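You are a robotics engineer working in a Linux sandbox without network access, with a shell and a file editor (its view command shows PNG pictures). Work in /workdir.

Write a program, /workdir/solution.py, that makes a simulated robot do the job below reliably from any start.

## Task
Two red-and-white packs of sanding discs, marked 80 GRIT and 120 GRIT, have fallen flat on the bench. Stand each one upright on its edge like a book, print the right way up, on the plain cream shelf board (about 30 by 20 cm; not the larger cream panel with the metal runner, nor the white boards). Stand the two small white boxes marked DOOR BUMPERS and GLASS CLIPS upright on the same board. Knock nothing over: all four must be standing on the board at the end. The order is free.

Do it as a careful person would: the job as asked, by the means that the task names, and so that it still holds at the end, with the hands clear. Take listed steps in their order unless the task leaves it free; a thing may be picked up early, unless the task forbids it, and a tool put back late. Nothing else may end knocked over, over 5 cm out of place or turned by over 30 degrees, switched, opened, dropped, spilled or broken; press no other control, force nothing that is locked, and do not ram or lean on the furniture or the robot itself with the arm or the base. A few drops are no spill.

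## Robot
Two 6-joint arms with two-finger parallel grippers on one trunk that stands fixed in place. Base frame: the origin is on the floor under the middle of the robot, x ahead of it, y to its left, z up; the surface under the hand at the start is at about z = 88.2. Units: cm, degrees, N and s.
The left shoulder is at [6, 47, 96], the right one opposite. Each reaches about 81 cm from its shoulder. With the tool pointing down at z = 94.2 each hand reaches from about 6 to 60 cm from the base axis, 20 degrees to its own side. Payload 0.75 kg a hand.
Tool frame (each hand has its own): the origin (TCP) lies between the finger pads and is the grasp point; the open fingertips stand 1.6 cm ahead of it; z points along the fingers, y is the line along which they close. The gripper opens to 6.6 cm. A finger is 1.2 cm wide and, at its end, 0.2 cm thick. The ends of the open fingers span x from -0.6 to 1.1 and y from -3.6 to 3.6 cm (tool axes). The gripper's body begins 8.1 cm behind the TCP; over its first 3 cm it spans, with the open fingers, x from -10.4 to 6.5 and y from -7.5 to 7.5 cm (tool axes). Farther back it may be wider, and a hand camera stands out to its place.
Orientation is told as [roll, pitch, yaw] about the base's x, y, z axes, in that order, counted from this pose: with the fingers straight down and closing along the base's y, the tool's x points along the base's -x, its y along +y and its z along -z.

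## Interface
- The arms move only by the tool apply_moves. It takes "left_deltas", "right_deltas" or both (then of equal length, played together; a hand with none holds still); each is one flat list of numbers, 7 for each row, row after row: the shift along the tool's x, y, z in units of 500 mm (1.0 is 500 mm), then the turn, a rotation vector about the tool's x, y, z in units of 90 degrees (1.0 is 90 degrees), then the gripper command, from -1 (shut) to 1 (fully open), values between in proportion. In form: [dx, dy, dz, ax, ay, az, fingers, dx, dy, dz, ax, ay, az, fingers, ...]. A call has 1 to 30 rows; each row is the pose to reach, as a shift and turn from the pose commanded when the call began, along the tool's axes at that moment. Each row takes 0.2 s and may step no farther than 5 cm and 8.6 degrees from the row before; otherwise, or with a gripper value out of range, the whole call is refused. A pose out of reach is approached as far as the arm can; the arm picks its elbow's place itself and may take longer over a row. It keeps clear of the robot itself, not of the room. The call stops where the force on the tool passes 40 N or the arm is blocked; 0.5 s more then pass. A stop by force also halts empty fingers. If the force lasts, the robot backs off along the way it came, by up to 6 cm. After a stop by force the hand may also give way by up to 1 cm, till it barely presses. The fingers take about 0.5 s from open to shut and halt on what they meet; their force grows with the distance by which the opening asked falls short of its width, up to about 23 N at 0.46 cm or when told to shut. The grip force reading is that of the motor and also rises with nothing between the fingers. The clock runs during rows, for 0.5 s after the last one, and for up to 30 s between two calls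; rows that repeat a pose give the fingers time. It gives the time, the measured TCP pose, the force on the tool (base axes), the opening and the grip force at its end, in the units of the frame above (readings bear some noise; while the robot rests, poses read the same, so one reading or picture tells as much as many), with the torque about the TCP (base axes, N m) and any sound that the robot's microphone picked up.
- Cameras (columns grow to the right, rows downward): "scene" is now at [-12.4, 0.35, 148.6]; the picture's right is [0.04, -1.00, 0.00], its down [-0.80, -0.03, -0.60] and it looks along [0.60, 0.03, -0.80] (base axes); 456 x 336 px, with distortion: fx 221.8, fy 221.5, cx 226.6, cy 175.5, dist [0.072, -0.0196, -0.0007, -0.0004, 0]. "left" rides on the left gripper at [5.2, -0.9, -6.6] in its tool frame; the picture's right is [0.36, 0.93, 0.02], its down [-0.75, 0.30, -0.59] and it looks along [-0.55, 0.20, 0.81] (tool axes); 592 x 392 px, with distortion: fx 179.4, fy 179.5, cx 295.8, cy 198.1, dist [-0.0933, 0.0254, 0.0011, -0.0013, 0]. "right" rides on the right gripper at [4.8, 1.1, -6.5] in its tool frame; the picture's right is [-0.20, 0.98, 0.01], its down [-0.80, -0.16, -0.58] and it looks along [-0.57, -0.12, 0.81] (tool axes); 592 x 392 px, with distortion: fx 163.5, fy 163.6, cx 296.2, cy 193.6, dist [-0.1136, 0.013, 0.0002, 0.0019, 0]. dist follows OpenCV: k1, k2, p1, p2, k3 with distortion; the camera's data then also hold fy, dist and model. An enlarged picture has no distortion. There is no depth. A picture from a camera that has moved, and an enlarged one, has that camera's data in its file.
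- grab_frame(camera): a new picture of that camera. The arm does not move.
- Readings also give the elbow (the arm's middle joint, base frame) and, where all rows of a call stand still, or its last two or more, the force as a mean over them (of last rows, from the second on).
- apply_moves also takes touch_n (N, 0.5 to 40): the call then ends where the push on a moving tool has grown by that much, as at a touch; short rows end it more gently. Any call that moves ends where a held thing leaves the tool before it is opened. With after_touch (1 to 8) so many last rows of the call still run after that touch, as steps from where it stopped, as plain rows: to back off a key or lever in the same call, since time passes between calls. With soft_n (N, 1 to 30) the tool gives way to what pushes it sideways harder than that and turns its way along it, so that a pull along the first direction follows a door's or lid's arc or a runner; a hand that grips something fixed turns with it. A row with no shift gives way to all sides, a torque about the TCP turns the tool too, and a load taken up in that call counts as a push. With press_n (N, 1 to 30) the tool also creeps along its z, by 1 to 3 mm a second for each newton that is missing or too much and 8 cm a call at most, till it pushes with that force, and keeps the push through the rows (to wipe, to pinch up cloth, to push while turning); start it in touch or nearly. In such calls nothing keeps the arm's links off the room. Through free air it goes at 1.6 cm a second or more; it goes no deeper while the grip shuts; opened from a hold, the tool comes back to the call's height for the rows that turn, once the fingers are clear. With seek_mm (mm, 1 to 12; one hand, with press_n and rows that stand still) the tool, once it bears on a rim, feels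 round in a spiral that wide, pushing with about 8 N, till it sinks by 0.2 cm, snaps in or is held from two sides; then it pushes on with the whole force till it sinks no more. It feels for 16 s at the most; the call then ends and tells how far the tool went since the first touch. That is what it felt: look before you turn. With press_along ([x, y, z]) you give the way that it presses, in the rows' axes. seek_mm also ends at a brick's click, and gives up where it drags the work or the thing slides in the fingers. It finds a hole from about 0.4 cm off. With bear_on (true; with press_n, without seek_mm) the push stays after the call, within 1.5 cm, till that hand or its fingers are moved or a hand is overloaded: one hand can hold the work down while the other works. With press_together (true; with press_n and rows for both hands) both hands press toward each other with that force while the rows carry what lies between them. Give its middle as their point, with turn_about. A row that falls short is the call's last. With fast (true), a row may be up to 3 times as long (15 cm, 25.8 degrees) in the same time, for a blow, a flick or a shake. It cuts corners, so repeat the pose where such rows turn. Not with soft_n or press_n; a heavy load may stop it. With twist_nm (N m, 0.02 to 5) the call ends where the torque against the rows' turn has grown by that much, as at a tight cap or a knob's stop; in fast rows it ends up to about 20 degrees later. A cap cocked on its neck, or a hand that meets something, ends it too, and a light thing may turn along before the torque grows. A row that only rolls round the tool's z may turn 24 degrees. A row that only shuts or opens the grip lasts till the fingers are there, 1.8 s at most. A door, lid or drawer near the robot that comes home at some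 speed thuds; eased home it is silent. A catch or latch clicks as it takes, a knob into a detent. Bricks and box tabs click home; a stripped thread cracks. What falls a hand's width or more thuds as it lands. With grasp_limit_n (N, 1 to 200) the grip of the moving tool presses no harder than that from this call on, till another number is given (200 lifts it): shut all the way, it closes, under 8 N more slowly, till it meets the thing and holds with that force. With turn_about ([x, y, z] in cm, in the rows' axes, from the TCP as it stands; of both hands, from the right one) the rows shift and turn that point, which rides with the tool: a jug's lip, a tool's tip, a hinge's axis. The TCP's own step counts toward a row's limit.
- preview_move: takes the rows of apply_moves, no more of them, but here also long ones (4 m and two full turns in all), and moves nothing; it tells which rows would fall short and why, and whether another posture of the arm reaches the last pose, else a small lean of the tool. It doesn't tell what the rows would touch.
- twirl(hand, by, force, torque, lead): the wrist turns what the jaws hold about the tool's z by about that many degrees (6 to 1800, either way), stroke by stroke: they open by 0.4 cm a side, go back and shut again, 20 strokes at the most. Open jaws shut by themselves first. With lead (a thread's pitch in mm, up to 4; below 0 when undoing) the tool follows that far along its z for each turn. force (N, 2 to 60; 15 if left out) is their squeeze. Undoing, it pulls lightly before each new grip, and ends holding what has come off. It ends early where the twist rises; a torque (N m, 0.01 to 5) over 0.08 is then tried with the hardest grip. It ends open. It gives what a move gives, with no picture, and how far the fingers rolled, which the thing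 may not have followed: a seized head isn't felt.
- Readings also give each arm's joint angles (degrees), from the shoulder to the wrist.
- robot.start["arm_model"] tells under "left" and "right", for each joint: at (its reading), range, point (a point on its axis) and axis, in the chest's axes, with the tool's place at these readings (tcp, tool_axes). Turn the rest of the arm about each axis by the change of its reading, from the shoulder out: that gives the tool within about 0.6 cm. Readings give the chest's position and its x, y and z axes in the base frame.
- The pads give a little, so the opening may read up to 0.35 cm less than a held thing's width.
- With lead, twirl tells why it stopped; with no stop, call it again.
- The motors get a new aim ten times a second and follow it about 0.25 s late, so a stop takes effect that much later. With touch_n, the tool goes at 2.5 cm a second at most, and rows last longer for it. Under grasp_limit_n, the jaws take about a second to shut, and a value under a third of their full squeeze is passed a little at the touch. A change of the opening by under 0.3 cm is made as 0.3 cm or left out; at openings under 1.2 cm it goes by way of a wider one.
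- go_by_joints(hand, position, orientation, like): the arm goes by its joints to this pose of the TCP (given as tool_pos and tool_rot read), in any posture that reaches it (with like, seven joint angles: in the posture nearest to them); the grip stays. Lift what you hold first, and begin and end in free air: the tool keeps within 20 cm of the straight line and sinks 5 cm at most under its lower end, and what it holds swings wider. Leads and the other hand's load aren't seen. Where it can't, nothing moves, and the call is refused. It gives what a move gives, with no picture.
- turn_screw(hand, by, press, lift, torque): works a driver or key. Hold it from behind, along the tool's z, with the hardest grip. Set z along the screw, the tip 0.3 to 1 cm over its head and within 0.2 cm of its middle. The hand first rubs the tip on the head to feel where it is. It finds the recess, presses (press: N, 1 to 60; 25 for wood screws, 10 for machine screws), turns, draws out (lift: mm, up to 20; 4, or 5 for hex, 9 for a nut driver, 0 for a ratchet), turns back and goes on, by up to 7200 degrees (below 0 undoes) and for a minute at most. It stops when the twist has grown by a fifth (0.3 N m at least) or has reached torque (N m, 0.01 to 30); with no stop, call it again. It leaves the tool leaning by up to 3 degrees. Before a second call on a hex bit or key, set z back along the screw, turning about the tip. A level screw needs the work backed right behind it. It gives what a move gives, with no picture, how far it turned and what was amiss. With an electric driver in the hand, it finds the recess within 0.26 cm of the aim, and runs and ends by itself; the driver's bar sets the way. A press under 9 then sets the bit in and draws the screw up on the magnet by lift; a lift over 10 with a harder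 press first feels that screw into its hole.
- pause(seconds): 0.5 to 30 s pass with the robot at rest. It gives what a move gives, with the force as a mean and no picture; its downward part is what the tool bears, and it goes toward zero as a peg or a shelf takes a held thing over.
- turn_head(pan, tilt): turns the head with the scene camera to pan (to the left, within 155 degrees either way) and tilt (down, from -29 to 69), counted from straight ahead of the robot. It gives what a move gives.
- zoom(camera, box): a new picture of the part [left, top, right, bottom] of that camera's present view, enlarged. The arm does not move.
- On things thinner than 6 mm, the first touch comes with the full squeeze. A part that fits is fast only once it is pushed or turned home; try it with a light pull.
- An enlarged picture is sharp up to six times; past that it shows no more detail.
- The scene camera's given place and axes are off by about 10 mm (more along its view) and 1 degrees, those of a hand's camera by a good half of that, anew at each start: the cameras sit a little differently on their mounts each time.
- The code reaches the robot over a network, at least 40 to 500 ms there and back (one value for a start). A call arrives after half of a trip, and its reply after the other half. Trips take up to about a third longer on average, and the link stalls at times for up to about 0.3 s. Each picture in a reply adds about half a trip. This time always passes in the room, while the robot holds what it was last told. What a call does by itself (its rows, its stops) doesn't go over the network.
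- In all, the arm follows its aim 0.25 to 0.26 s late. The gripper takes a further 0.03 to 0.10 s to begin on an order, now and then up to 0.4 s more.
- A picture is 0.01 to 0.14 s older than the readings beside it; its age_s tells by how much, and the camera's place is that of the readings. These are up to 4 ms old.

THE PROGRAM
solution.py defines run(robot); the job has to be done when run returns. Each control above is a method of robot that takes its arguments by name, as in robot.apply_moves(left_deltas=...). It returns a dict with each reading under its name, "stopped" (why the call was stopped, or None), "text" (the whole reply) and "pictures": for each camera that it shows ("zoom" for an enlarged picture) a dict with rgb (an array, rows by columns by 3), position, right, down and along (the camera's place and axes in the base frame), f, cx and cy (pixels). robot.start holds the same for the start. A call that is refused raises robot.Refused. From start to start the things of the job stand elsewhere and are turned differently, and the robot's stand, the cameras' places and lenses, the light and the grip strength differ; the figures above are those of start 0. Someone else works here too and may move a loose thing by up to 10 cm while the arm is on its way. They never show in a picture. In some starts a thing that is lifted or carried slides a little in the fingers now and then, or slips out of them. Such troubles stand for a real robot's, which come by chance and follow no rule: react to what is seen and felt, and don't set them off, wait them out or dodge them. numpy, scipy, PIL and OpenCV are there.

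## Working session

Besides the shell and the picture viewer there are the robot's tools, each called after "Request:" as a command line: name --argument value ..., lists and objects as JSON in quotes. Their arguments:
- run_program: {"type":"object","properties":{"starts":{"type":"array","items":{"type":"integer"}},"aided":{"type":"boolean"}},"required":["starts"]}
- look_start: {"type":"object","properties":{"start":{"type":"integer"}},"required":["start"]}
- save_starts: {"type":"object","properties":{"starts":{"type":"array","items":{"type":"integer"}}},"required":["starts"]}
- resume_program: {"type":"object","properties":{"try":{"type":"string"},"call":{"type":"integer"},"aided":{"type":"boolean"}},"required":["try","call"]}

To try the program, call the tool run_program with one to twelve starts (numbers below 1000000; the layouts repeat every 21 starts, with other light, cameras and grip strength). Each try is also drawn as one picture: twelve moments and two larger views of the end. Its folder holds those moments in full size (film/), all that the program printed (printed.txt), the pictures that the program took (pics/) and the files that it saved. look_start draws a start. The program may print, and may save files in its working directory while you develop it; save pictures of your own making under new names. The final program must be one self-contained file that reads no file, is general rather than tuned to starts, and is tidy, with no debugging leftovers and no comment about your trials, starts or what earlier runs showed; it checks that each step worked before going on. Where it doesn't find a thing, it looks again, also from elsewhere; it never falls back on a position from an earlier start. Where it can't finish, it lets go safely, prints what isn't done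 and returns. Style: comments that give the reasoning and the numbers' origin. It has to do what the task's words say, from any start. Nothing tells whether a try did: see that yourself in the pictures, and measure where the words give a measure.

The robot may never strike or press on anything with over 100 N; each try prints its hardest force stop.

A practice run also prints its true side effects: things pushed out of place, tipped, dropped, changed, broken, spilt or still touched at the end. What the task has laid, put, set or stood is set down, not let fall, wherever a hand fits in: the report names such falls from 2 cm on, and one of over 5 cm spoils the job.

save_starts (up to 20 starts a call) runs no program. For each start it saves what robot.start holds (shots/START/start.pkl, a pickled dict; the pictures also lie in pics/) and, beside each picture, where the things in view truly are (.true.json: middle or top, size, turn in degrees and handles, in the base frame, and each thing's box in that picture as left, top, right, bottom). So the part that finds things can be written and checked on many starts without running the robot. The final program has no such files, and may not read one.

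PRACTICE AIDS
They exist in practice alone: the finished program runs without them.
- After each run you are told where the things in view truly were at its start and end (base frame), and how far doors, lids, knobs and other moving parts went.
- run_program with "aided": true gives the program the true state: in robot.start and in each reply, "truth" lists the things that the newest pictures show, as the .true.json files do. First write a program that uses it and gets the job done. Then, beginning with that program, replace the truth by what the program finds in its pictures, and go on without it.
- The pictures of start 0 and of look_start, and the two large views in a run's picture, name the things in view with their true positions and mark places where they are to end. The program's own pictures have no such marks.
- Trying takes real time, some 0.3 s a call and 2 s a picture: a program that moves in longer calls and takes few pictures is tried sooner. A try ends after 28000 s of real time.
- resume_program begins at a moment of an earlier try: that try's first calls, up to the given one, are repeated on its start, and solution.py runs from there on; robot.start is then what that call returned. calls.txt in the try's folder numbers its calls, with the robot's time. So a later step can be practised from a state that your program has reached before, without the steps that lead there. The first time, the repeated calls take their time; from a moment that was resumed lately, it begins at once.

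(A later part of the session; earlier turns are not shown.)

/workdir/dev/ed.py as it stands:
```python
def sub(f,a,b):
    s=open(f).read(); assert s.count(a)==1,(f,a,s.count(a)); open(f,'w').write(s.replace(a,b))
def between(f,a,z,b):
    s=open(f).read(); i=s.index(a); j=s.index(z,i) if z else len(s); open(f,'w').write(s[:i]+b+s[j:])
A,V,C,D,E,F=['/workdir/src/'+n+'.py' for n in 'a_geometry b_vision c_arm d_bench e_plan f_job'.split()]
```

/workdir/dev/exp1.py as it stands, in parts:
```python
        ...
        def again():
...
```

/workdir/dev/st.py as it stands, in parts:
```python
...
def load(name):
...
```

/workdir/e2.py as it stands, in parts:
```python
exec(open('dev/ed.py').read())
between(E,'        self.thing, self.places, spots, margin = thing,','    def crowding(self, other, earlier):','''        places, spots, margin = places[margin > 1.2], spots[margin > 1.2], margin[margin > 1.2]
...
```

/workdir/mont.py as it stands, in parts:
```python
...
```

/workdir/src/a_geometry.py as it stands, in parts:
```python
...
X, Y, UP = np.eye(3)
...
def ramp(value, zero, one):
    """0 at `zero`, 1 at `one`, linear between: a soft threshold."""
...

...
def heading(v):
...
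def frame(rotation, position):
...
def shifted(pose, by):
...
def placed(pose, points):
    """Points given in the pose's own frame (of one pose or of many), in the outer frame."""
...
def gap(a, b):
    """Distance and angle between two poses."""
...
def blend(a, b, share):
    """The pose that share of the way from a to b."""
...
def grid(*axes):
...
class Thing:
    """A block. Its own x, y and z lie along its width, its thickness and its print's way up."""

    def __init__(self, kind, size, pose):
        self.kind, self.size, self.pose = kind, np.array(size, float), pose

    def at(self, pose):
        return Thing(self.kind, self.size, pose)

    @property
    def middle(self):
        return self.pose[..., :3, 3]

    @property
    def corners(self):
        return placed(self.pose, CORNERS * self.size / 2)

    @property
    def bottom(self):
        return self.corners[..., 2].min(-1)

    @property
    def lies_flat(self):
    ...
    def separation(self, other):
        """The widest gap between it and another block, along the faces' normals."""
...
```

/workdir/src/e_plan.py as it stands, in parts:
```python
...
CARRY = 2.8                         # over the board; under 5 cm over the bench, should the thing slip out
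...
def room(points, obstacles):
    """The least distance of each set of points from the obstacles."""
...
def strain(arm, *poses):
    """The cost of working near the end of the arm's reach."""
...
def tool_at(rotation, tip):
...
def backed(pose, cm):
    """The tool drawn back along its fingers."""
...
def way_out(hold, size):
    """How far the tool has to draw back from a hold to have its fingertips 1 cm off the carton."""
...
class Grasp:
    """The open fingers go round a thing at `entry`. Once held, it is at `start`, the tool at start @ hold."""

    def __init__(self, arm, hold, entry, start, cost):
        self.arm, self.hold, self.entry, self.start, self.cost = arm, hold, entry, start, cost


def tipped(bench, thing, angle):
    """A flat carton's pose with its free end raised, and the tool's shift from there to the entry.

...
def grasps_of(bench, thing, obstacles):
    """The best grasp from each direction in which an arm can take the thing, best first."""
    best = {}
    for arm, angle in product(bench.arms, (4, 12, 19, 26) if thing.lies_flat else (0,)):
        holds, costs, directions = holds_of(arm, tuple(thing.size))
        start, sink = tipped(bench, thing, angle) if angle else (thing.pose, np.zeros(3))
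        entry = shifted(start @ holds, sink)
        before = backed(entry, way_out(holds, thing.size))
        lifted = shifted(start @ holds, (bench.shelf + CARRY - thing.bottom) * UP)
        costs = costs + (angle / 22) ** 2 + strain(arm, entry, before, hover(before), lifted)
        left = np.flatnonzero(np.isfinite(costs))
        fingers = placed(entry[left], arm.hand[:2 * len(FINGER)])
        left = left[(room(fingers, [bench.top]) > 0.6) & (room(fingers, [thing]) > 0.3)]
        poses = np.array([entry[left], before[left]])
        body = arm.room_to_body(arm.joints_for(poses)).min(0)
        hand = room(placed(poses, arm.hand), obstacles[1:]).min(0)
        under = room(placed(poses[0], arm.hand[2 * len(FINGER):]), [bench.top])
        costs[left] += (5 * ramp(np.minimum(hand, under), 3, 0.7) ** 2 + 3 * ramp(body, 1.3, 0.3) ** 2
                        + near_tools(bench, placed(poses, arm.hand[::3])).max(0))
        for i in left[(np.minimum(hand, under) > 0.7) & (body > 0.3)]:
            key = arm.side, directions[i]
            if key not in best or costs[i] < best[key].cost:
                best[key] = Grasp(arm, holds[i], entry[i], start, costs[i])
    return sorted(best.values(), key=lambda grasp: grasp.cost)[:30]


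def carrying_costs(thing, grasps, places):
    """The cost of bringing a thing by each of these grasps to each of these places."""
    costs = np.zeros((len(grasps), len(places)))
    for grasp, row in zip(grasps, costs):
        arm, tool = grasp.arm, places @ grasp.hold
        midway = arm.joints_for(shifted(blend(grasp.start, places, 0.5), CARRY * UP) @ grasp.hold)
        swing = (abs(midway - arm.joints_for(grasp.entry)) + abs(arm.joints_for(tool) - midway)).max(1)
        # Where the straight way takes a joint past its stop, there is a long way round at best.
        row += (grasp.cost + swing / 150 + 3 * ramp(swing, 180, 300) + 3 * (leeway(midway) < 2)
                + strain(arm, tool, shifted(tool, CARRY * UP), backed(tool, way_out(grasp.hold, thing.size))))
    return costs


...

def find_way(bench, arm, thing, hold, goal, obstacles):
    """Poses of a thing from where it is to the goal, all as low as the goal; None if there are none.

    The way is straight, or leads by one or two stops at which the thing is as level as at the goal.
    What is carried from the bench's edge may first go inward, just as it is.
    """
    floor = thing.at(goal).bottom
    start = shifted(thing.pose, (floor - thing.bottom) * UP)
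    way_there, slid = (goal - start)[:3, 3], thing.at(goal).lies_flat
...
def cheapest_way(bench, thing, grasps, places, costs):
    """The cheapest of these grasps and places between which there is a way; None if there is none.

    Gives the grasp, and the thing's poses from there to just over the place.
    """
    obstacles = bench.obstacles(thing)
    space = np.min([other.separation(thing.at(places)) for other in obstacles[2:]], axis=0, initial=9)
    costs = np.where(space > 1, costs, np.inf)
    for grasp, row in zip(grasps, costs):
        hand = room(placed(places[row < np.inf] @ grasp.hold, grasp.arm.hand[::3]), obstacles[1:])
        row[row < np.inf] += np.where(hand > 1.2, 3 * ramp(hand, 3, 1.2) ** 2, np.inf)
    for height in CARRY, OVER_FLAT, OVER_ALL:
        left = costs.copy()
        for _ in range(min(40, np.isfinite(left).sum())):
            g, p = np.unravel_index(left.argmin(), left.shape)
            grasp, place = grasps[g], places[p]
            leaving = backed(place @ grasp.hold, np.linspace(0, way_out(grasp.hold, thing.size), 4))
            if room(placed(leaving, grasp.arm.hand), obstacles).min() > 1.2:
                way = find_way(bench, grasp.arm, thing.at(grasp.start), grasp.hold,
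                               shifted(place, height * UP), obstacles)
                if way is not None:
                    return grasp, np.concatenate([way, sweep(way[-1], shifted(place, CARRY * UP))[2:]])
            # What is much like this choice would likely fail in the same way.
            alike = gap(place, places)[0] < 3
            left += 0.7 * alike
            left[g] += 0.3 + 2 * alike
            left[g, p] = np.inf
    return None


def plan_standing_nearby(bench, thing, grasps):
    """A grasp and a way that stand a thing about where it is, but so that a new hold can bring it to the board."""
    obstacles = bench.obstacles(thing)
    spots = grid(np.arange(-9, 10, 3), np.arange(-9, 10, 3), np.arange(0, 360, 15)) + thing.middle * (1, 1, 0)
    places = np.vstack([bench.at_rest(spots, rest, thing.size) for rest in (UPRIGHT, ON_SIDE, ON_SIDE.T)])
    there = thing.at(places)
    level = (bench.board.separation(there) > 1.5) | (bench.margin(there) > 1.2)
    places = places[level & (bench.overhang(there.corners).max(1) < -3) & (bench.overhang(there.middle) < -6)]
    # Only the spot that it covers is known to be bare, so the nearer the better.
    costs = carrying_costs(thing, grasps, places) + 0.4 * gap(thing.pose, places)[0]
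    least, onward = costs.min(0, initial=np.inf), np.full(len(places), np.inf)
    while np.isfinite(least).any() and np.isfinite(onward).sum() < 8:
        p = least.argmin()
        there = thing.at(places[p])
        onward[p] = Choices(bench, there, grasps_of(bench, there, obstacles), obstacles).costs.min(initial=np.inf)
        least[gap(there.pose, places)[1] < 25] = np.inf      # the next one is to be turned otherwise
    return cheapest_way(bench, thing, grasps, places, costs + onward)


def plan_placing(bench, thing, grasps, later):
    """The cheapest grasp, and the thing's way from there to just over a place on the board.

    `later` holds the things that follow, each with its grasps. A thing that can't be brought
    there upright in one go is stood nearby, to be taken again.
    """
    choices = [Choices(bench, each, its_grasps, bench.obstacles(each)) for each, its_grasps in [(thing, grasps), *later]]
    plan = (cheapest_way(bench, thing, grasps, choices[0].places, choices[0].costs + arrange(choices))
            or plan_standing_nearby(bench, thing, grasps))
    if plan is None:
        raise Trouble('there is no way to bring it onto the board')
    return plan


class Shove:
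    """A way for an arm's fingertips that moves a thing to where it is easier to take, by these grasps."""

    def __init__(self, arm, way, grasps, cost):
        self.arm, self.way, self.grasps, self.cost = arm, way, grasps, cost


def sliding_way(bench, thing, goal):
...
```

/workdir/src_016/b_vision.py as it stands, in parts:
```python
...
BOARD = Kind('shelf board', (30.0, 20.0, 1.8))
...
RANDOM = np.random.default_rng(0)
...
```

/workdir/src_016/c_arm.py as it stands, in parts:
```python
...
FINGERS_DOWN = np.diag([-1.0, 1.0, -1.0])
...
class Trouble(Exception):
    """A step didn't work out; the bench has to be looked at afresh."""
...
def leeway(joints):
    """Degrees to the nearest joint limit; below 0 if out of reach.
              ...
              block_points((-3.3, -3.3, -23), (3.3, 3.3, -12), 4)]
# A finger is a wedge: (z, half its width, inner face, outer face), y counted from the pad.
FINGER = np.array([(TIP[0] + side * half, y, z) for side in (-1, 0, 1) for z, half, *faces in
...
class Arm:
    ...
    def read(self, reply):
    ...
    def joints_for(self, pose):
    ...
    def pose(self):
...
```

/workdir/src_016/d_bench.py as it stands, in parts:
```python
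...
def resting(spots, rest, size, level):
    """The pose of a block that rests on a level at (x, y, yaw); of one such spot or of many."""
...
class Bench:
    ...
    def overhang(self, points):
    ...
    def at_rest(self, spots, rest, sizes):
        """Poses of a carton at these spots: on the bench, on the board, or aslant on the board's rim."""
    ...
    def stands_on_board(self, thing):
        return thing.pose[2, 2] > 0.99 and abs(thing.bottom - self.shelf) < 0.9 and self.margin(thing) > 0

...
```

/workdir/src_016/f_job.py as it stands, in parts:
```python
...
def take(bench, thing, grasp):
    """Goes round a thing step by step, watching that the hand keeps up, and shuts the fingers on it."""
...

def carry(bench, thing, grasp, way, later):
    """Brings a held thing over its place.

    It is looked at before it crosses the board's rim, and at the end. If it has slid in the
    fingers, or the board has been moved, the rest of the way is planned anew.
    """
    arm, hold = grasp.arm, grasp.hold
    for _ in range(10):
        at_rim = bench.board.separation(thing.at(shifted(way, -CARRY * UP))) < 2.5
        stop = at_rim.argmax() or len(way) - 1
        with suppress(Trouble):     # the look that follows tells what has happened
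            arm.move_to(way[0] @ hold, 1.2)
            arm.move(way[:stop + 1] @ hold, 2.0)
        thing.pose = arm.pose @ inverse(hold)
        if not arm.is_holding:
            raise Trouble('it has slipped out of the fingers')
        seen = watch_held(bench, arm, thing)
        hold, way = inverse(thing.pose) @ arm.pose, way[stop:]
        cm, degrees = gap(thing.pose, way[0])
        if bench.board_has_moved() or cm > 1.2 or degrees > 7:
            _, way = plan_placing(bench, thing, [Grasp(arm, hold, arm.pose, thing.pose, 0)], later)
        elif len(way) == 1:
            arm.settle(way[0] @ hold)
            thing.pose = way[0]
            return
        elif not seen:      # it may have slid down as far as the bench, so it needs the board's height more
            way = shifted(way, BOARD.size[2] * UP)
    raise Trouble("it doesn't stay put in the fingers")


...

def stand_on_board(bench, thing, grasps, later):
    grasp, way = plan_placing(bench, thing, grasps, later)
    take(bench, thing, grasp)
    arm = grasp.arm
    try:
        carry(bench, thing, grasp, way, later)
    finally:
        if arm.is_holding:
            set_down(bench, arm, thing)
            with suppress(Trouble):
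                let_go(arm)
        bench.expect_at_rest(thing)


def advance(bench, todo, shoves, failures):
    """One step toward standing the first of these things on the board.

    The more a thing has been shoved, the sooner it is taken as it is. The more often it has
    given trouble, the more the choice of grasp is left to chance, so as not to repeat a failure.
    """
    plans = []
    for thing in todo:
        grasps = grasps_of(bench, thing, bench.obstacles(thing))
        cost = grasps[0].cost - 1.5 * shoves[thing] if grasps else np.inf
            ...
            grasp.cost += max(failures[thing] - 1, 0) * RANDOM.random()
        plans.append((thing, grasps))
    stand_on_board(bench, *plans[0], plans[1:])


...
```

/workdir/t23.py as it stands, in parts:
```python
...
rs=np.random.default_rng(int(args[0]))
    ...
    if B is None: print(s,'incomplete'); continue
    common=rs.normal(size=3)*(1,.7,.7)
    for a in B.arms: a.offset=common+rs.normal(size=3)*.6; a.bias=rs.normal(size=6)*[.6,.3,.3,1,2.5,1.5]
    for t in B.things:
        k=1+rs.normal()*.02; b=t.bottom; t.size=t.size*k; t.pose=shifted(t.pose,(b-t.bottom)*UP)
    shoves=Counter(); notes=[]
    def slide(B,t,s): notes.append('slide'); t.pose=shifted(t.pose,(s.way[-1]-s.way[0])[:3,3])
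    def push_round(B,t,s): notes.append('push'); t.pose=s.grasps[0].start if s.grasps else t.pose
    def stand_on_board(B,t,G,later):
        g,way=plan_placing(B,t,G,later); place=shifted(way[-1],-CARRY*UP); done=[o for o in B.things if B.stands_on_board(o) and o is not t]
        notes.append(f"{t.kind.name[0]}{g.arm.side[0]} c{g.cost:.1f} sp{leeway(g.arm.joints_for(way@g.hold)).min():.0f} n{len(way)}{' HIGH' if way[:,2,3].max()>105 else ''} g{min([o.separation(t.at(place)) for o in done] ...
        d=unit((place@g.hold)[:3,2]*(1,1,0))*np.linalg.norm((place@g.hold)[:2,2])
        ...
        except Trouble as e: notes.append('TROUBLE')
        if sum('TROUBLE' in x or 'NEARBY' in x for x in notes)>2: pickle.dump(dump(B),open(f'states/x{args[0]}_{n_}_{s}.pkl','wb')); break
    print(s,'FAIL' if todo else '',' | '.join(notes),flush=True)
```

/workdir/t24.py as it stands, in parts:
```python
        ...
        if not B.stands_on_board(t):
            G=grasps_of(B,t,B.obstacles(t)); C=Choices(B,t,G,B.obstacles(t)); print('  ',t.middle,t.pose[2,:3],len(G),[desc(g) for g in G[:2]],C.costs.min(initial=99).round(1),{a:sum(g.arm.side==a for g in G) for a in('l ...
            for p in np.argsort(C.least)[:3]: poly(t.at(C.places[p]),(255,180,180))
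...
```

View /workdir/v/a.png

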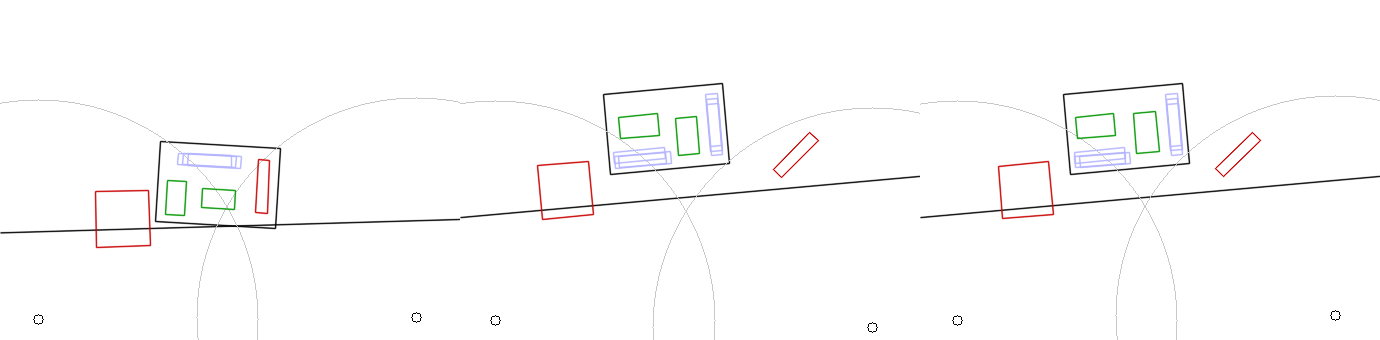

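```bash
cd /workdir && cat > e3.py <<'EOF'
exec(open('dev/ed.py').read())
between(E,'def carrying_costs(','def find_way(','''def carrying_costs(thing, grasps, places, others):
    """The cost of bringing a thing by each of these grasps to each of these places, among other cartons."""
    free = np.min([other.separation(thing.at(places)) for other in others], axis=0, initial=9) > 1
    costs = np.zeros((len(grasps), len(places))) + np.where(free, 0, np.inf)
    for grasp, row in zip(grasps, costs):
        arm, tool = grasp.arm, places @ grasp.hold
        row += grasp.cost + strain(arm, tool, shifted(tool, CARRY * UP), backed(tool, way_out(grasp.hold, thing.size)))
        for other in others:
            hand = room(placed(tool[row < np.inf], arm.hand[::3]), [other])
            row[row < np.inf] += np.where(hand > 1.2, 3 * ramp(hand, 3, 1.2) ** 2, np.inf)
        # Where the straight way takes a joint past its stop, there is a long way round at best.
        left = row < np.inf
        if left.any():
            midway = arm.joints_for(shifted(blend(grasp.start, places[left], 0.5), CARRY * UP) @ grasp.hold)
            swing = (abs(midway - arm.joints_for(grasp.entry)) + abs(arm.joints_for(tool[left]) - midway)).max(1)
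            row[left] += swing / 150 + 3 * ramp(swing, 180, 300) + 3 * (leeway(midway) < 2)
    return costs


class Choices:
    """The places on the board where a thing could stand, with the cost of each by each grasp."""

    def __init__(self, bench, thing, grasps, staying):
        spots = grid(np.arange(-12, 12.1, 1.2), np.arange(-7.2, 7.3, 1.2), np.arange(0, 360, 15))
        places = bench.board.pose @ resting(spots, UPRIGHT, thing.size, BOARD.size[2] / 2)
        margin = bench.margin(thing.at(places))
        places, spots, margin = places[margin > 1.2], spots[margin > 1.2], margin[margin > 1.2]
        carrying = carrying_costs(thing, grasps, places, staying)
        # A place that no grasp reaches may yet be reached from elsewhere, so it is dear but not barred.
        every = np.vstack([carrying, np.full(len(places), 30)])
        holds = np.array([grasp.hold for grasp in grasps] + [tool_at(FINGERS_DOWN, 2 * UP)])
        self.thing, self.places, self.hands = thing, places, places @ holds[every.argmin(0)] @ RAIL.pose
        # Well inside the rim, square to it, on the side from which the thing comes, and clear of what stays.
        own = (4 * ramp(margin, 3.2, 1) ** 2 + 0.4 * (spots[:, 2] % 90 > 0)
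               + 0.06 * np.linalg.norm(places[:, :3, 3] - thing.middle, axis=1)
               + sum(self.crowding(other) for other in staying))
        self.costs, self.least = own + carrying, own + every.min(0)

    def crowding(self, other, place=slice(None)):
        """The cost of each place, or of one, for another thing's being near it, the way there or the hand."""
        there = self.thing.at(self.places[place])
        way, aside = (there.middle - self.thing.middle)[..., :2], (other.middle - self.thing.middle)[..., :2]
        share = np.clip((way * aside).sum(-1) / ((way * way).sum(-1) + 1e-6), 0, 1)
        barred = ramp(np.linalg.norm(aside - share[..., None] * way, axis=-1), 8, 3)
        space, hand = other.separation(there), other.separation(RAIL.at(self.hands[place]))
        return 12 * ramp(space, 5, 0) ** 2 + 100 * ramp(space, 1.3, -5) + 3 * barred + 10 * ramp(hand, 2.5, 0.5)


def arrange(choices):
    """What each place for the first thing costs the things that follow it.

    From many beginnings, each thing in turn takes the place that is best for it.
    """
    @lru_cache(None)
    def crowding(i, j, place):
        if j < i:
            return choices[i].crowding(choices[j].thing.at(choices[j].places[place]))
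        return choices[j].crowding(choices[i].thing.at(choices[i].places), place)

    def attempt():
        picks = [RANDOM.choice(np.flatnonzero(costs < costs.min() + 5)) for costs in own]
        for _ in range(3):
            total = 0
            for i in RANDOM.permutation(len(picks)):
                shared = sum((crowding(i, j, pick) for j, pick in enumerate(picks) if j != i), 0 * own[i])
                picks[i] = (own[i] + shared).argmin()
                total += own[i][picks[i]] + shared[picks[i]] / 2
        return total, picks

    own = [choice.least for choice in choices]
    _, picks = min(attempt() for _ in range(40))
    return sum(crowding(0, j, pick) for j, pick in enumerate(picks) if j)


''')
between(E,'''    space = np.min([other.separation(thing.at(places)) for other in obstacles[2:]], axis=0, initial=9)
    costs = np.where''','    for height in CARRY','')
between(E,'def plan_standing_nearby(','class Shove:','''def plan_standing_nearby(bench, thing, grasps):
    """A grasp and a way that stand a thing about where it is, ready for a new hold; None if there are none."""
    obstacles = bench.obstacles(thing)
    spots = grid(np.arange(-9, 10, 3), np.arange(-9, 10, 3), np.arange(0, 360, 15)) + thing.middle * (1, 1, 0)
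    places = np.vstack([bench.at_rest(spots, rest, thing.size) for rest in (UPRIGHT, ON_SIDE, ON_SIDE.T)])
    there = thing.at(places)
    level = (bench.board.separation(there) > 1.5) | (bench.margin(there) > 1.2)
    places = places[level & (bench.overhang(there.corners).max(1) < -3) & (bench.overhang(there.middle) < -6)]
    # Only the spot that it covers is known to be bare, so the nearer the better.
    costs = carrying_costs(thing, grasps, places, obstacles[2:]) + 0.4 * gap(thing.pose, places)[0]
    least, onward = costs.min(0, initial=np.inf), np.full(len(places), np.inf)
    while np.isfinite(least).any() and np.isfinite(onward).sum() < 8:
        p = least.argmin()
        there = thing.at(places[p])
        choice = Choices(bench, there, grasps_of(bench, there, obstacles), obstacles[2:])
        onward[p] = choice.costs.min(initial=40 if there.is_upright and not thing.is_upright else np.inf)
        least[gap(there.pose, places)[1] < 25] = np.inf      # the next to be weighed is turned otherwise
    return cheapest_way(bench, thing, grasps, places, costs + onward)


def plan_placing(bench, queue):
    """The cheapest grasp of a thing, and its way to just over a place on the board; None if there are none.

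    `queue` maps that thing, and then those that follow it, to their grasps. A thing that can't
    be brought to the board upright in one go is stood nearby, to be taken again.
    """
    (thing, grasps), *_ = queue.items()
    staying = [other for other in bench.things if other not in queue]
    choices = [Choices(bench, *entry, staying) for entry in queue.items()]
    costs = choices[0].costs + arrange(choices)
    for other in list(queue)[1:]:
        costs[:, other.separation(thing.at(choices[0].places)) < 1] = np.inf
    return cheapest_way(bench, thing, grasps, choices[0].places, costs) or plan_standing_nearby(bench, thing, grasps)


def most_in_the_way(bench, thing, grasps):
    """The carton on the board without which this thing would find the best place; None if none would help."""
    standing = [other for other in bench.things if bench.stands_on_board(other)]
    costs = [Choices(bench, thing, grasps, [other for other in standing if other is not gone]).costs.min(initial=np.inf)
             for gone in standing]
    return standing[np.argmin(costs)] if np.isfinite(costs).any() else None


''')
sub(A,'''    @property
    def lies_flat(self):''','''    @property
    def is_upright(self):
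        return self.pose[2, 2] > 0.99

    @property
    def lies_flat(self):''')
sub(D,'return thing.pose[2, 2] > 0.99 and','return thing.is_upright and')
sub(C,'''# A finger is a wedge''','''RAIL = Thing(None, (6.4, 15, 3.9), frame(np.eye(3), -10.05 * UP))      # the first of these, as a block
# A finger is a wedge''')
sub(F,'''            _, way = plan_placing(bench, thing, [Grasp(arm, hold, arm.pose, thing.pose, 0)], later)
''','''            plan = plan_placing(bench, {**queue, thing: [Grasp(arm, hold, arm.pose, thing.pose, 0)]})
            if plan is None:
                raise Trouble("it can't be brought on as it is held now")
            _, way = plan
''')
sub(F,'def carry(bench, thing, grasp, way, later):','def carry(bench, thing, grasp, way, queue):')
sub(F,'''def stand_on_board(bench, thing, grasps, later):
    grasp, way = plan_placing(bench, thing, grasps, later)
    take(bench, thing, grasp)
    arm = grasp.arm
    try:
        carry(bench, thing, grasp, way, later)
''','''def move_carton(bench, thing, grasp, way, queue):
    take(bench, thing, grasp)
    arm = grasp.arm
    try:
        carry(bench, thing, grasp, way, queue)
''')
sub(F,'    plans = []\n','    queue = {}\n')
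sub(F,'''        plans.append((thing, grasps))
    stand_on_board(bench, *plans[0], plans[1:])
''','''        queue[thing] = grasps
    thing, plan = todo[0], plan_placing(bench, queue)
    if plan is None:    # one that is on the board already has to make room
        thing = most_in_the_way(bench, thing, queue[thing])
        if thing:
            queue = {thing: grasps_of(bench, thing, bench.obstacles(thing)), **queue}
            plan = plan_placing(bench, queue)
    if plan is None:
        raise Trouble('there is no way to bring it onto the board')
    move_carton(bench, thing, *plan, queue)
''')
for f in ('t23.py','t11.py'):
    s=open(f).read()
    s=s.replace('def stand_on_board(B,t,G,later):','def move_carton(B,t,g,way,queue):').replace(' g,way=plan_placing(B,t,G,later);',' G=queue[t];').replace("else ' NEARBY'}","else ' NEARBY'}{' ROOM' if B.stands_on_board(t) else ''}").replace("or 'NEARBY' in x for x in notes)>2","or 'NEARBY' in x or 'ROOM' in x for x in notes)>3")
    open(f,'w').write(s)
sub('t24.py','Choices(B,t,G,B.obstacles(t))','Choices(B,t,G,B.obstacles(t)[2:])')
EOF
python3 e3.py; python3 - <<'EOF'
s=open('/workdir/t23.py').read()
s=s.replace("    common=rs.normal(size=3)*(1,.7,.7)","    common=np.r_[rs.normal(size=2)*(1,.7),B.level-88.1+rs.uniform(-1,1)]")
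s=s.replace("rs.normal(size=3)*.6;","rs.normal(size=3)*(.6,.6,.4);")
s=s.replace("    print(s,'FAIL'","    print(s,round(time.process_time()-t0),'FAIL'").replace("    shoves=Counter(); notes=[]","    shoves=Counter(); notes=[]; t0=time.process_time()")
open('/workdir/t23.py','w').write(s)
EOF
(OMP_NUM_THREADS=1 timeout 570 python3 t23.py 3 15 15 15 15 15 15 15 15 15 15 15 15 15 15 15 15 > v/s1.txt 2>&1 &) ; OMP_NUM_THREADS=1 timeout 570 python3 t23.py 2 11 11 11 11 11 11 11 11 9 9 9 9 9 8 8 8 8 > v/s2.txt 2>&1; cut -c1-250 v/s1.txt v/s2.txt
```

```text
15 30  sr c2.4 sp14 n18 g9.0 m2.7 | sl c1.4 sp13 n19 g9.0 m2.8 | sr c4.5 sp11 n4 g5.0 m2.8 | slide | pl c4.4 sp6 n29 g3.6 m1.4 | slide | pl c1.9 sp18 n36 g4.7 m2.8
15 18  sr c2.0 sp15 n23 g9.0 m3.5 | sl c2.9 sp8 n19 g5.0 m2.7 | slide | pr c4.0 sp6 n38 g3.4 m1.6 | slide | pl c1.8 sp7 n55 g1.8 m1.4
15 17  sr c2.4 sp14 n17 g9.0 m1.3 | push | sl c2.4 sp10 n19 g3.8 m4.8 | slide | pl c5.3 sp8 n28 g4.8 m1.4 | slide | pl c1.8 sp16 n39 g5.3 m2.8
15 13  sr c2.0 sp14 n17 g9.0 m1.5 | sl c3.5 sp10 n18 g3.8 m4.9 | slide | pl c6.0 sp6 n29 g4.5 m1.4 | slide | pl c1.8 sp18 n36 g4.7 m2.8
15 73 FAIL sr c2.5 sp9 n21 g9.0 m2.6 | sl c2.8 sp11 n19 g4.4 m2.8 | slide | pl c6.8 sp7 n38 g1.4 m1.5 | slide | pl c1.0 sp19 n35 g7.9 m-17.1 NEARBY | pl c6.7 sp13 n8 g2.9 m1.4 ROOM | pl c0.1 sp19 n22 g9.0 m-17.1 NEARBY | pl c0.2 sp29 n2 g9.0 m-17.0 N
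15 19  sr c2.5 sp14 n17 g9.0 m1.6 | sl c2.9 sp12 n19 g7.0 m2.8 | slide | pl c4.5 sp8 n26 g3.6 m1.4 | slide | pl c1.7 sp20 n36 g4.3 m2.8
15 45  sr c2.8 sp13 n17 g9.0 m1.5 | sl c3.3 sp7 n19 g9.0 m2.6 | slide | pr c1.1 sp17 n20 g9.0 m-19.0 NEARBY | pr c4.6 sp18 n25 g2.1 m2.3 | slide | pl c1.6 sp22 n21 g7.4 m-16.7 NEARBY | pl c3.3 sp7 n39 g2.9 m1.4
15 17  sr c2.6 sp12 n18 g9.0 m2.7 | sl c4.2 sp12 n18 g4.4 m6.0 | slide | pl c5.8 sp3 n25 g3.0 m1.4 | slide | pl c1.7 sp17 n37 g4.7 m1.6
15 17  sr c2.4 sp14 n18 g9.0 m2.7 | sl c2.7 sp12 n19 g6.5 m2.8 | slide | pl c5.7 sp7 n26 g3.3 m1.4 | slide | pl c1.5 sp17 n34 g5.2 m1.6
15 16  sr c2.0 sp15 n17 g9.0 m1.6 | push | sl c2.4 sp14 n18 g4.7 m4.9 | slide | pl c5.9 sp6 n28 g3.9 m2.5 | slide | pl c1.3 sp9 n36 g4.7 m1.6
15 101 FAIL sr c2.4 sp12 n18 g9.0 m2.6 | push | sl c1.5 sp8 n23 g6.2 m2.8 | slide | pl c5.1 sp5 n33 g3.2 m1.4 | slide | pl c1.1 sp19 n22 g9.0 m-16.8 NEARBY | TROUBLE | TROUBLE | TROUBLE
11 31  push | sl c3.3 sp10 n21 g9.0 m2.8 | sr c0.0 sp22 n31 g5.0 m2.7 | slide | pr c3.7 sp21 n33 g5.3 m2.8 | slide | pr c3.8 sp8 n29 g4.2 m2.8
11 19  push | sl c2.2 sp9 n21 g9.0 m2.1 | sr c0.0 sp25 n19 g6.1 m3.1 | slide | pr c5.4 sp23 n34 g4.5 m2.8 | slide | pr c3.6 sp4 n29 g4.4 m1.4
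11 17  push | sl c3.3 sp12 n20 g9.0 m2.7 | sr c0.0 sp29 n36 g4.3 m2.6 | pr c7.4 sp24 n33 g4.9 m2.8 | slide | pr c2.9 sp8 n30 g4.2 m2.8
11 17  push | sl c2.6 sp14 n21 g9.0 m2.7 | sr c0.2 sp26 n19 g4.3 m1.8 | slide | pr c6.3 sp10 n46 g3.5 m2.6 | slide | pr c2.9 sp6 n30 g4.5 m2.8
11 17  push | sl c3.2 sp12 n26 g9.0 m2.7 | sr c0.0 sp20 n16 g5.5 m2.8 | slide | pr c3.5 sp19 n34 g3.4 m1.6 | slide | pr c2.1 sp12 n30 g4.8 m3.0
11 19  push | sl c3.9 sp11 n19 g9.0 m3.5 | sr c0.1 sp25 n19 g5.1 m1.9 | slide | pr c2.0 sp20 n30 g4.9 m1.7 | slide | pr c2.2 sp3 n28 g3.9 m2.6
11 25  push | sl c2.4 sp13 n21 g9.0 m2.8 | sr c0.1 sp23 n22 g4.5 m2.8 | slide | pr c2.4 sp19 n33 g4.3 m2.8 | slide | pr c3.1 sp2 n30 g4.3 m3.4
11 17  push | sl c2.7 sp14 n28 g9.0 m2.7 | sr c0.1 sp19 n17 g4.5 m2.8 | slide | pr c2.2 sp19 n32 g4.6 m2.8 | slide | pr c3.5 sp4 n29 g4.9 m2.8
9 30  push | sl c1.4 sp13 n16 g9.0 m1.8 | sr c0.6 sp15 n25 g4.7 m5.3 | slide | pr c4.1 sp10 n35 g5.6 m2.7 | slide | pl c1.0 sp18 n55 g3.9 m2.5
9 30  push | sl c2.6 sp11 n16 g9.0 m2.2 | sr c0.9 sp15 n23 g4.9 m4.0 | slide | pr c2.1 sp17 n32 g4.6 m1.5 | slide | pl c2.4 sp19 n55 g4.1 m2.5
9 15  push | sl c3.2 sp13 n16 g9.0 m2.2 | sr c0.9 sp13 n23 g4.1 m5.2 | slide | pr c1.4 sp14 n32 g4.3 m2.7 | slide | pl c1.3 sp15 n51 g3.9 m2.6
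9 29  push | sl c1.6 sp3 n24 g9.0 m2.8 | sr c0.6 sp17 n29 g4.5 m2.7 NEARBY | sl c1.4 sp20 n2 g4.5 m2.7 | slide | pr c1.9 sp15 n31 g5.1 m2.7 | slide | pl c1.9 sp23 n40 g4.7 m2.8
9 16  push | sl c1.6 sp15 n16 g9.0 m2.3 | sr c0.9 sp17 n23 g4.1 m4.0 | slide | pr c1.9 sp16 n33 g3.9 m2.3 | slide | pl c1.2 sp17 n51 g4.4 m2.6
8 17  push | sl c2.0 sp16 n20 g9.0 m1.6 | sr c0.4 sp17 n16 g3.3 m2.7 | slide | pl c2.2 sp2 n55 g9.0 m2.6 | slide | pr c1.3 sp14 n49 g3.3 m3.1
8 18  push | sl c2.5 sp10 n19 g9.0 m2.6 | sr c0.4 sp19 n16 g4.8 m2.8 | slide | pl c2.5 sp2 n59 g9.0 m2.6 | slide | pr c1.5 sp13 n48 g4.3 m3.2
8 17  push | sl c2.0 sp14 n20 g9.0 m2.9 | sr c0.6 sp17 n16 g3.9 m1.5 | slide | pl c2.8 sp2 n64 g9.0 m2.6 | slide | pr c1.1 sp9 n53 g2.9 m3.1
8 34  push | sl c2.7 sp11 n20 g9.0 m2.7 | sr c0.2 sp15 n16 g4.5 m2.8 | slide | pl c3.5 sp7 n63 g9.0 m2.6 | slide | pr c4.0 sp15 n56 g3.3 m2.8
```

```bash
cd /workdir && ls -t states | head -4; python3 t24.py x3_4_15 x3_10_15
```

```text
x3_10_15.pkl
x3_4_15.pkl
x2_7_9.pkl
x3_6_15.pkl
x3_4_15 [54.   5.9 88.2] [34.3 30.7 87.3] [(array([ 0.2,  0.7, -0.3]), array([ 1. , -0.1, -0. ,  0.8, -1.4,  3.2])), (array([ 0.1,  1.4, -0.4]), array([-0.2,  0.1,  0.2, -0.6,  0.9, -0. ]))]
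   [42.9 29.8 93.9] [-1. -0.  0.] 30 ['l slant 21 x+1 tip [0.  1.8] pitch 0 cost 0.2', 'l slant 14 x+1 tip [-1.2  1.8] pitch 0 cost 0.4'] 16.5 {'left': 30, 'right': 0}
x3_10_15 [54.   5.9 88.2] [34.3 30.7 87.3] [(array([-0.8, -1.1, -0.7]), array([-1.1,  0.2, -0.5, -1.3,  1.6, -0.6])), (array([-1.6, -0.7, -0.9]), array([-0. , -0. ,  0.3, -0.7, -1.2, -0.8]))]
   [42.  31.  94.1] [-0.  0.  1.] 30 ['l slant 0 x-1 tip [0.  1.8] pitch 90 cost 0.0', 'l slant 0 x+1 tip [0.  1.8] pitch 90 cost 0.0'] 99.0 {'left': 30, 'right': 0}
```

View /workdir/v/a.png

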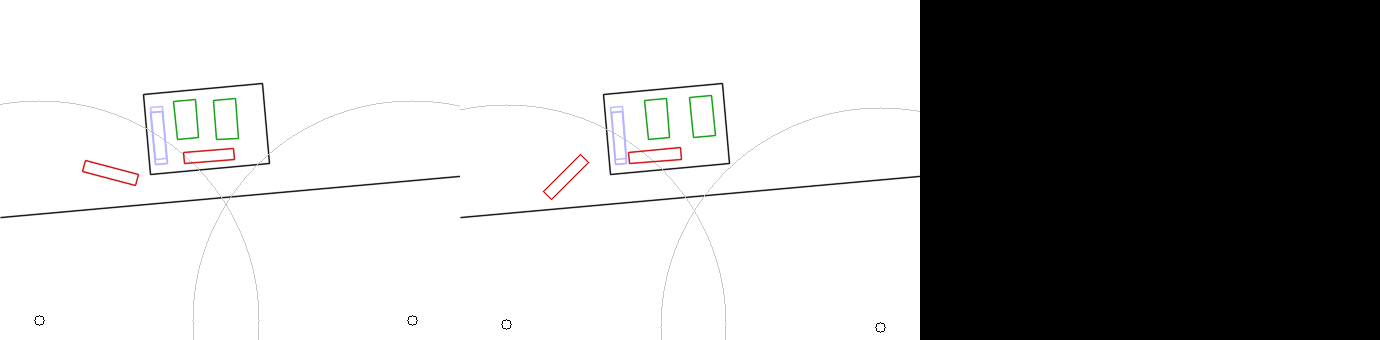

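```bash
cd /workdir && cat > e4.py <<'EOF'
exec(open('dev/ed.py').read())
between(E,'def carrying_costs(','class Choices:','''def second_grasps_of(bench, thing):
    """The grasps that a thing would offer once stood up where it is, edge-on to the nearer arm."""
    middle = thing.middle - max(bench.overhang(thing.middle) + 8, 0) * bench.outward
    way = min((middle - arm.shoulder for arm in bench.arms), key=np.linalg.norm)
    there = thing.at(bench.at_rest(np.array([[*middle[:2], heading(way)]]), UPRIGHT, thing.size)[0])
    return [Grasp(grasp.arm, grasp.hold, grasp.entry, grasp.start, grasp.cost + 5, second=True)
            for grasp in grasps_of(bench, there, bench.obstacles(thing))]


def carrying_costs(thing, grasps, places, others):
    """The cost of bringing a thing by each of these grasps to each of these places, among other cartons."""
    free = np.min([other.separation(thing.at(places)) for other in others], axis=0, initial=9) > 1
    costs = np.full((len(grasps), len(places)), np.inf)
    for grasp, row in zip(grasps, costs):
        arm, hold = grasp.arm, grasp.hold
        left = free & (leeway(arm.joints_for(places @ hold)) > 2)
        if not left.any():
            continue
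        tool = places[left] @ hold
        # Where the straight way takes a joint past its stop, there is a long way round at best.
        midway = arm.joints_for(shifted(blend(grasp.start, places[left], 0.5), CARRY * UP) @ hold)
        swing = (abs(midway - arm.joints_for(grasp.entry)) + abs(arm.joints_for(tool) - midway)).max(1)
        row[left] = (grasp.cost + swing / 150 + 3 * ramp(swing, 180, 300) + 3 * (leeway(midway) < 2)
                     + strain(arm, tool, shifted(tool, CARRY * UP), backed(tool, way_out(hold, thing.size))))
        for other in others:
            hand = room(placed(tool, arm.hand[::3]), [other])
            row[left] += np.where(hand > 1.2, 3 * ramp(hand, 3, 1.2) ** 2, np.inf)
    return costs


''')
sub(E,'''    """The open fingers go round a thing at `entry`. Once held, it is at `start`, the tool at start @ hold."""

    def __init__(self, arm, hold, entry, start, cost):
        self.arm, self.hold, self.entry, self.start, self.cost = arm, hold, entry, start, cost
''','''    """The open fingers go round a thing at `entry`. Once held, it is at `start`, the tool at start @ hold.

    A `second` grasp is one that can be had only after the thing has been stood up.
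    """

    def __init__(self, arm, hold, entry, start, cost, second=False):
        self.arm, self.hold, self.entry, self.start, self.cost, self.second = arm, hold, entry, start, cost, second
''')
sub(E,'key=lambda grasp: grasp.cost)[:30]','key=lambda grasp: grasp.cost)[:60]')
sub(E,'''    places = np.vstack([bench.at_rest(spots, rest, thing.size) for rest in (UPRIGHT, ON_SIDE, ON_SIDE.T)])
''','''    rests = [UPRIGHT] if thing.is_upright else [UPRIGHT, ON_SIDE, ON_SIDE.T]
    places = np.vstack([bench.at_rest(spots, rest, thing.size) for rest in rests])
''')
sub(E,'''    return cheapest_way(bench, thing, grasps, choices[0].places, costs) or plan_standing_nearby(bench, thing, grasps)
''','''    first = [grasp for grasp in grasps if not grasp.second]
    direct, indirect = np.split(costs, [len(first)])

    def directly(limit):
        return cheapest_way(bench, thing, first, choices[0].places, np.where(direct < limit, direct, np.inf))

    return directly(indirect.min(initial=np.inf)) or plan_standing_nearby(bench, thing, first) or directly(np.inf)
''')
sub(E,'''A thing that can't
    be brought to the board upright in one go is stood nearby, to be taken again.''','''A thing that is hard
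    to bring to the board upright in one go is stood nearby, to be taken again.''')
sub(F,'        queue[thing] = grasps\n','        queue[thing] = grasps if thing.is_upright else grasps + second_grasps_of(bench, thing)\n')
EOF
python3 e4.py; (OMP_NUM_THREADS=1 timeout 570 python3 t23.py 3 15 15 15 15 15 15 15 15 15 15 15 15 15 15 15 15 > v/s1.txt 2>&1 &) ; OMP_NUM_THREADS=1 timeout 570 python3 t23.py 2 0 1 2 3 4 5 6 7 8 9 10 11 12 13 14 16 17 18 19 20 > v/s2.txt 2>&1; cut -c1-220 v/s1.txt v/s2.txt
```

```text
15 28  sr c2.4 sp14 n18 g9.0 m2.7 | sl c2.2 sp12 n18 g9.0 m4.9 | sr c11.0 sp15 n3 g4.1 m1.5 | slide | pl c3.7 sp7 n28 g3.6 m2.6 | slide | pl c1.9 sp22 n35 g4.9 m1.6
15 18  sr c2.0 sp14 n17 g9.0 m1.6 | sl c2.9 sp11 n18 g4.3 m3.8 | slide | pl c7.6 sp5 n28 g4.8 m1.4 | slide | pl c1.8 sp19 n36 g4.5 m1.6
15 18  sr c2.4 sp14 n17 g9.0 m1.3 | push | sl c2.4 sp10 n19 g3.8 m4.8 | slide | pl c5.3 sp3 n29 g4.8 m1.4 | slide | pl c1.8 sp16 n36 g5.3 m2.8
15 14  sr c2.0 sp14 n18 g9.0 m2.7 | sl c2.5 sp11 n18 g3.8 m6.1 | slide | pl c6.7 sp3 n33 g3.3 m1.4 | slide | pl c1.5 sp17 n36 g4.7 m1.6
15 44 FAIL sr c2.5 sp14 n21 g9.0 m3.8 | sl c3.7 sp11 n13 g4.7 m2.5 | slide | pl c8.0 sp7 n38 g3.2 m1.5 | slide | pl c1.0 sp19 n35 g8.9 m-17.1 NEARBY | pl c3.4 sp17 n2 g3.2 m1.5 ROOM | pl c5.4 sp13 n2 g3.2 m1.5 ROOM | pl 
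15 19  sr c2.5 sp14 n17 g9.0 m1.6 | sl c2.9 sp10 n18 g3.7 m4.9 | slide | pl c4.0 sp7 n30 g3.5 m2.6 | slide | pl c1.7 sp22 n39 g4.6 m1.6
15 128 FAIL sr c2.8 sp13 n22 g9.0 m2.8 | sl c3.3 sp7 n19 g9.0 m1.4 | slide | pr c1.1 sp17 n20 g9.0 m-19.0 NEARBY | pr c0.5 sp19 n2 g9.0 m-18.6 NEARBY | pr c0.5 sp20 n2 g9.0 m-18.5 NEARBY | pr c0.5 sp20 n2 g9.0 m-18.8 NEA
15 17  sr c2.6 sp12 n17 g9.0 m1.5 | sl c3.3 sp10 n18 g3.8 m3.7 | slide | pl c5.8 sp4 n30 g4.2 m1.4 | slide | pl c1.9 sp18 n36 g4.2 m2.8
15 17  sr c2.4 sp14 n18 g9.0 m2.7 | sl c2.7 sp12 n19 g6.5 m2.8 | slide | pl c5.7 sp7 n27 g3.3 m1.4 | slide | pl c1.5 sp17 n37 g5.2 m1.6
15 16  sr c1.6 sp13 n23 g9.0 m3.5 | push | sl c0.9 sp15 n15 g4.9 m2.7 | slide | pr c4.0 sp8 n38 g3.4 m1.5 | slide | pl c1.8 sp11 n56 g2.0 m1.4
15 17  sr c2.4 sp12 n18 g9.0 m2.6 | push | sl c1.5 sp6 n20 g6.2 m2.8 | slide | pl c10.8 sp2 n27 g3.2 m1.4 | slide | pl c1.5 sp12 n39 g1.9 m1.6
15 43  sr c2.5 sp14 n17 g9.0 m1.6 | sl c2.7 sp11 n18 g3.8 m4.9 | slide | pl c6.1 sp7 n32 g2.0 m2.6 | slide | pl c1.6 sp18 n21 g7.7 m-16.8 NEARBY | pl c3.6 sp17 n27 g3.8 m1.6 ROOM | pl c1.2 sp4 n30 HIGH g4.7 m1.4
15 21  sr c3.1 sp11 n18 g9.0 m2.7 | push | sl c1.5 sp6 n22 g7.0 m2.8 | slide | pl c8.2 sp6 n30 g2.7 m1.4 | slide | pl c1.9 sp15 n37 g4.9 m1.6
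r c2.4 sp15 n18 g9.0 m2.6 | sl c2.5 sp14 n19 g5.6 m2.6 | sl c2.5 sp16 n3 g5.6 m2.6 | slide | pl c3.8 sp2 n34 g3.6 m1.4 | slide | pl c1.9 sp10 n41 g1.9 m1.3
15 29  sr c2.6 sp13 n21 g9.0 m5.1 | push | sl c2.4 sp13 n14 g4.2 m2.5 | slide | pl c6.7 sp3 n40 g1.3 m2.5 | slide | pr c9.7 sp6 n40 HIGH g3.3 m1.2
15 35 FAIL sr c2.0 sp15 n18 g9.0 m2.7 | push | sl c2.0 sp13 n17 g4.1 m4.9 | slide | pl c5.2 sp3 n31 g4.6 m2.6 | slide | pl c1.6 sp24 n26 g9.0 m-20.3 NEARBY | pl c0.2 sp31 n2 g9.0 m-19.7 NEARBY | pl c0.2 sp31 n2 g9.0 m-19
0 30  sl c0.4 sp15 n23 g9.0 m2.6 | sr c2.4 sp25 n18 g3.8 m2.5 | slide | pr c1.9 sp17 n35 g4.7 m2.6 | slide | pl c3.5 sp15 n33 g4.8 m1.4
1 22  sl c0.9 sp15 n21 g9.0 m4.1 | sr c0.6 sp33 n12 g4.6 m1.9 | slide | pl c1.8 sp14 n35 g4.8 m2.6 | slide | pr c2.2 sp15 n42 g4.5 m2.4
2 17  sl c6.6 sp7 n14 g9.0 m1.7 | sr c0.9 sp16 n18 g6.4 m2.9 | slide | pr c1.7 sp25 n37 g5.7 m3.6 | slide | pl c2.2 sp2 n53 g3.1 m1.4
3 14  sl c3.2 sp11 n21 g9.0 m3.8 | sr c0.6 sp17 n15 g4.2 m1.7 | slide | pl c1.7 sp13 n36 g4.3 m2.8 | slide | pr c2.1 sp9 n55 g3.4 m2.5
4 15  sl c0.4 sp15 n26 g9.0 m2.8 | sr c0.2 sp19 n17 g5.7 m2.9 | slide | pl c2.1 sp15 n33 g4.9 m2.7 | slide | pr c1.4 sp23 n35 g3.9 m2.8
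5 18  push | sl c1.6 sp7 n20 g9.0 m2.8 | sr c0.9 sp17 n40 g4.5 m2.7 | slide | pl c1.9 sp23 n38 g3.8 m2.7 | slide | pr c2.0 sp13 n36 g5.2 m2.4
6 20  sl c0.9 sp15 n16 g9.0 m2.7 | sr c0.2 sp17 n8 g5.5 m1.5 | slide | pr c1.9 sp16 n52 g4.8 m3.0 | slide | pl c2.8 sp15 n57 g3.5 m1.5
7 16  sl c4.4 sp9 n24 g9.0 m2.1 | sr c1.2 sp15 n21 g3.8 m3.3 | slide | pl c1.6 sp16 n36 g4.4 m1.4 | slide | pl c1.9 sp5 n22 g3.9 m2.4
8 38  sl c3.1 sp10 n20 g9.0 m2.6 | sr c0.2 sp17 n16 g5.0 m2.7 | slide | pl c1.0 sp19 n38 g9.0 m-29.0 NEARBY | pl c0.9 sp15 n24 g4.2 m3.0 | slide | pr c3.3 sp17 n47 g5.2 m1.3
9 38  push | sl c2.0 sp4 n24 g9.0 m2.8 | sr c0.6 sp20 n28 g4.7 m2.9 NEARBY | sl c1.5 sp18 n2 g4.7 m2.9 | slide | pr c1.5 sp13 n34 g4.7 m2.7 | slide | pl c2.1 sp23 n40 g5.1 m2.7
10 21  sl c1.1 sp13 n18 g9.0 m2.4 | sr c2.4 sp12 n13 g4.9 m1.8 | slide | pl c1.3 sp14 n54 g5.0 m3.2 | slide | pl c2.7 sp10 n29 g4.9 m1.5
11 20  push | sl c3.0 sp13 n27 g9.0 m2.7 | sr c0.1 sp20 n17 g4.7 m2.8 | slide | pr c1.4 sp19 n33 g4.9 m2.8 | slide | pr c2.3 sp2 n32 g4.7 m2.8
12 13  sl c1.3 sp15 n21 g9.0 m3.9 | sr c0.2 sp29 n16 g5.1 m1.7 | slide | pl c1.4 sp15 n31 g4.8 m1.5 | slide | pr c1.1 sp16 n58 g3.9 m2.6
13 29  sl c3.3 sp8 n23 g9.0 m2.8 | sr c0.4 sp26 n39 g4.5 m2.7 | pr c4.8 sp19 n33 g9.0 m-21.0 NEARBY | pr c0.0 sp20 n14 g3.8 m2.6 | slide | pl c1.8 sp17 n32 g4.9 m2.6
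14 23  sl c0.4 sp12 n20 g9.0 m1.8 | sr c0.2 sp18 n14 g9.0 m2.2 | slide | pr c3.7 sp5 n27 g4.3 m3.0 | slide | pr c1.9 sp15 n34 g4.3 m1.2
16 16  sr c1.2 sp11 n29 g9.0 m2.9 | sl c1.2 sp13 n19 g4.9 m2.9 | slide | pr c3.5 sp12 n37 g5.0 m2.7 | slide | pl c1.8 sp17 n41 g5.1 m2.7
17 12  sl c1.8 sp13 n17 g9.0 m2.9 | sr c0.9 sp5 n43 g5.2 m2.8 | slide | pr c2.3 sp17 n37 g4.4 m2.6 | slide | pl c1.3 sp17 n37 g4.9 m2.7
18 16  push | push | sl c1.6 sp15 n14 g9.0 m1.6 | sr c0.4 sp15 n24 g4.8 m5.1 | slide | pl c2.1 sp10 n34 g4.6 m1.3 | slide | pr c1.5 sp21 n38 g4.1 m2.3
19 13  sl c0.6 sp14 n13 g9.0 m2.7 | sr c0.2 sp17 n14 g5.7 m1.5 | slide | pl c1.2 sp4 n49 g9.0 m1.4 | slide | pr c1.5 sp16 n54 g3.3 m3.0
20 13  sl c0.4 sp16 n15 g9.0 m2.7 | sr c0.4 sp18 n49 g4.9 m2.8 | slide | pr c1.3 sp16 n39 g3.6 m2.6 | slide | pl c1.1 sp11 n38 g4.5 m2.7
```

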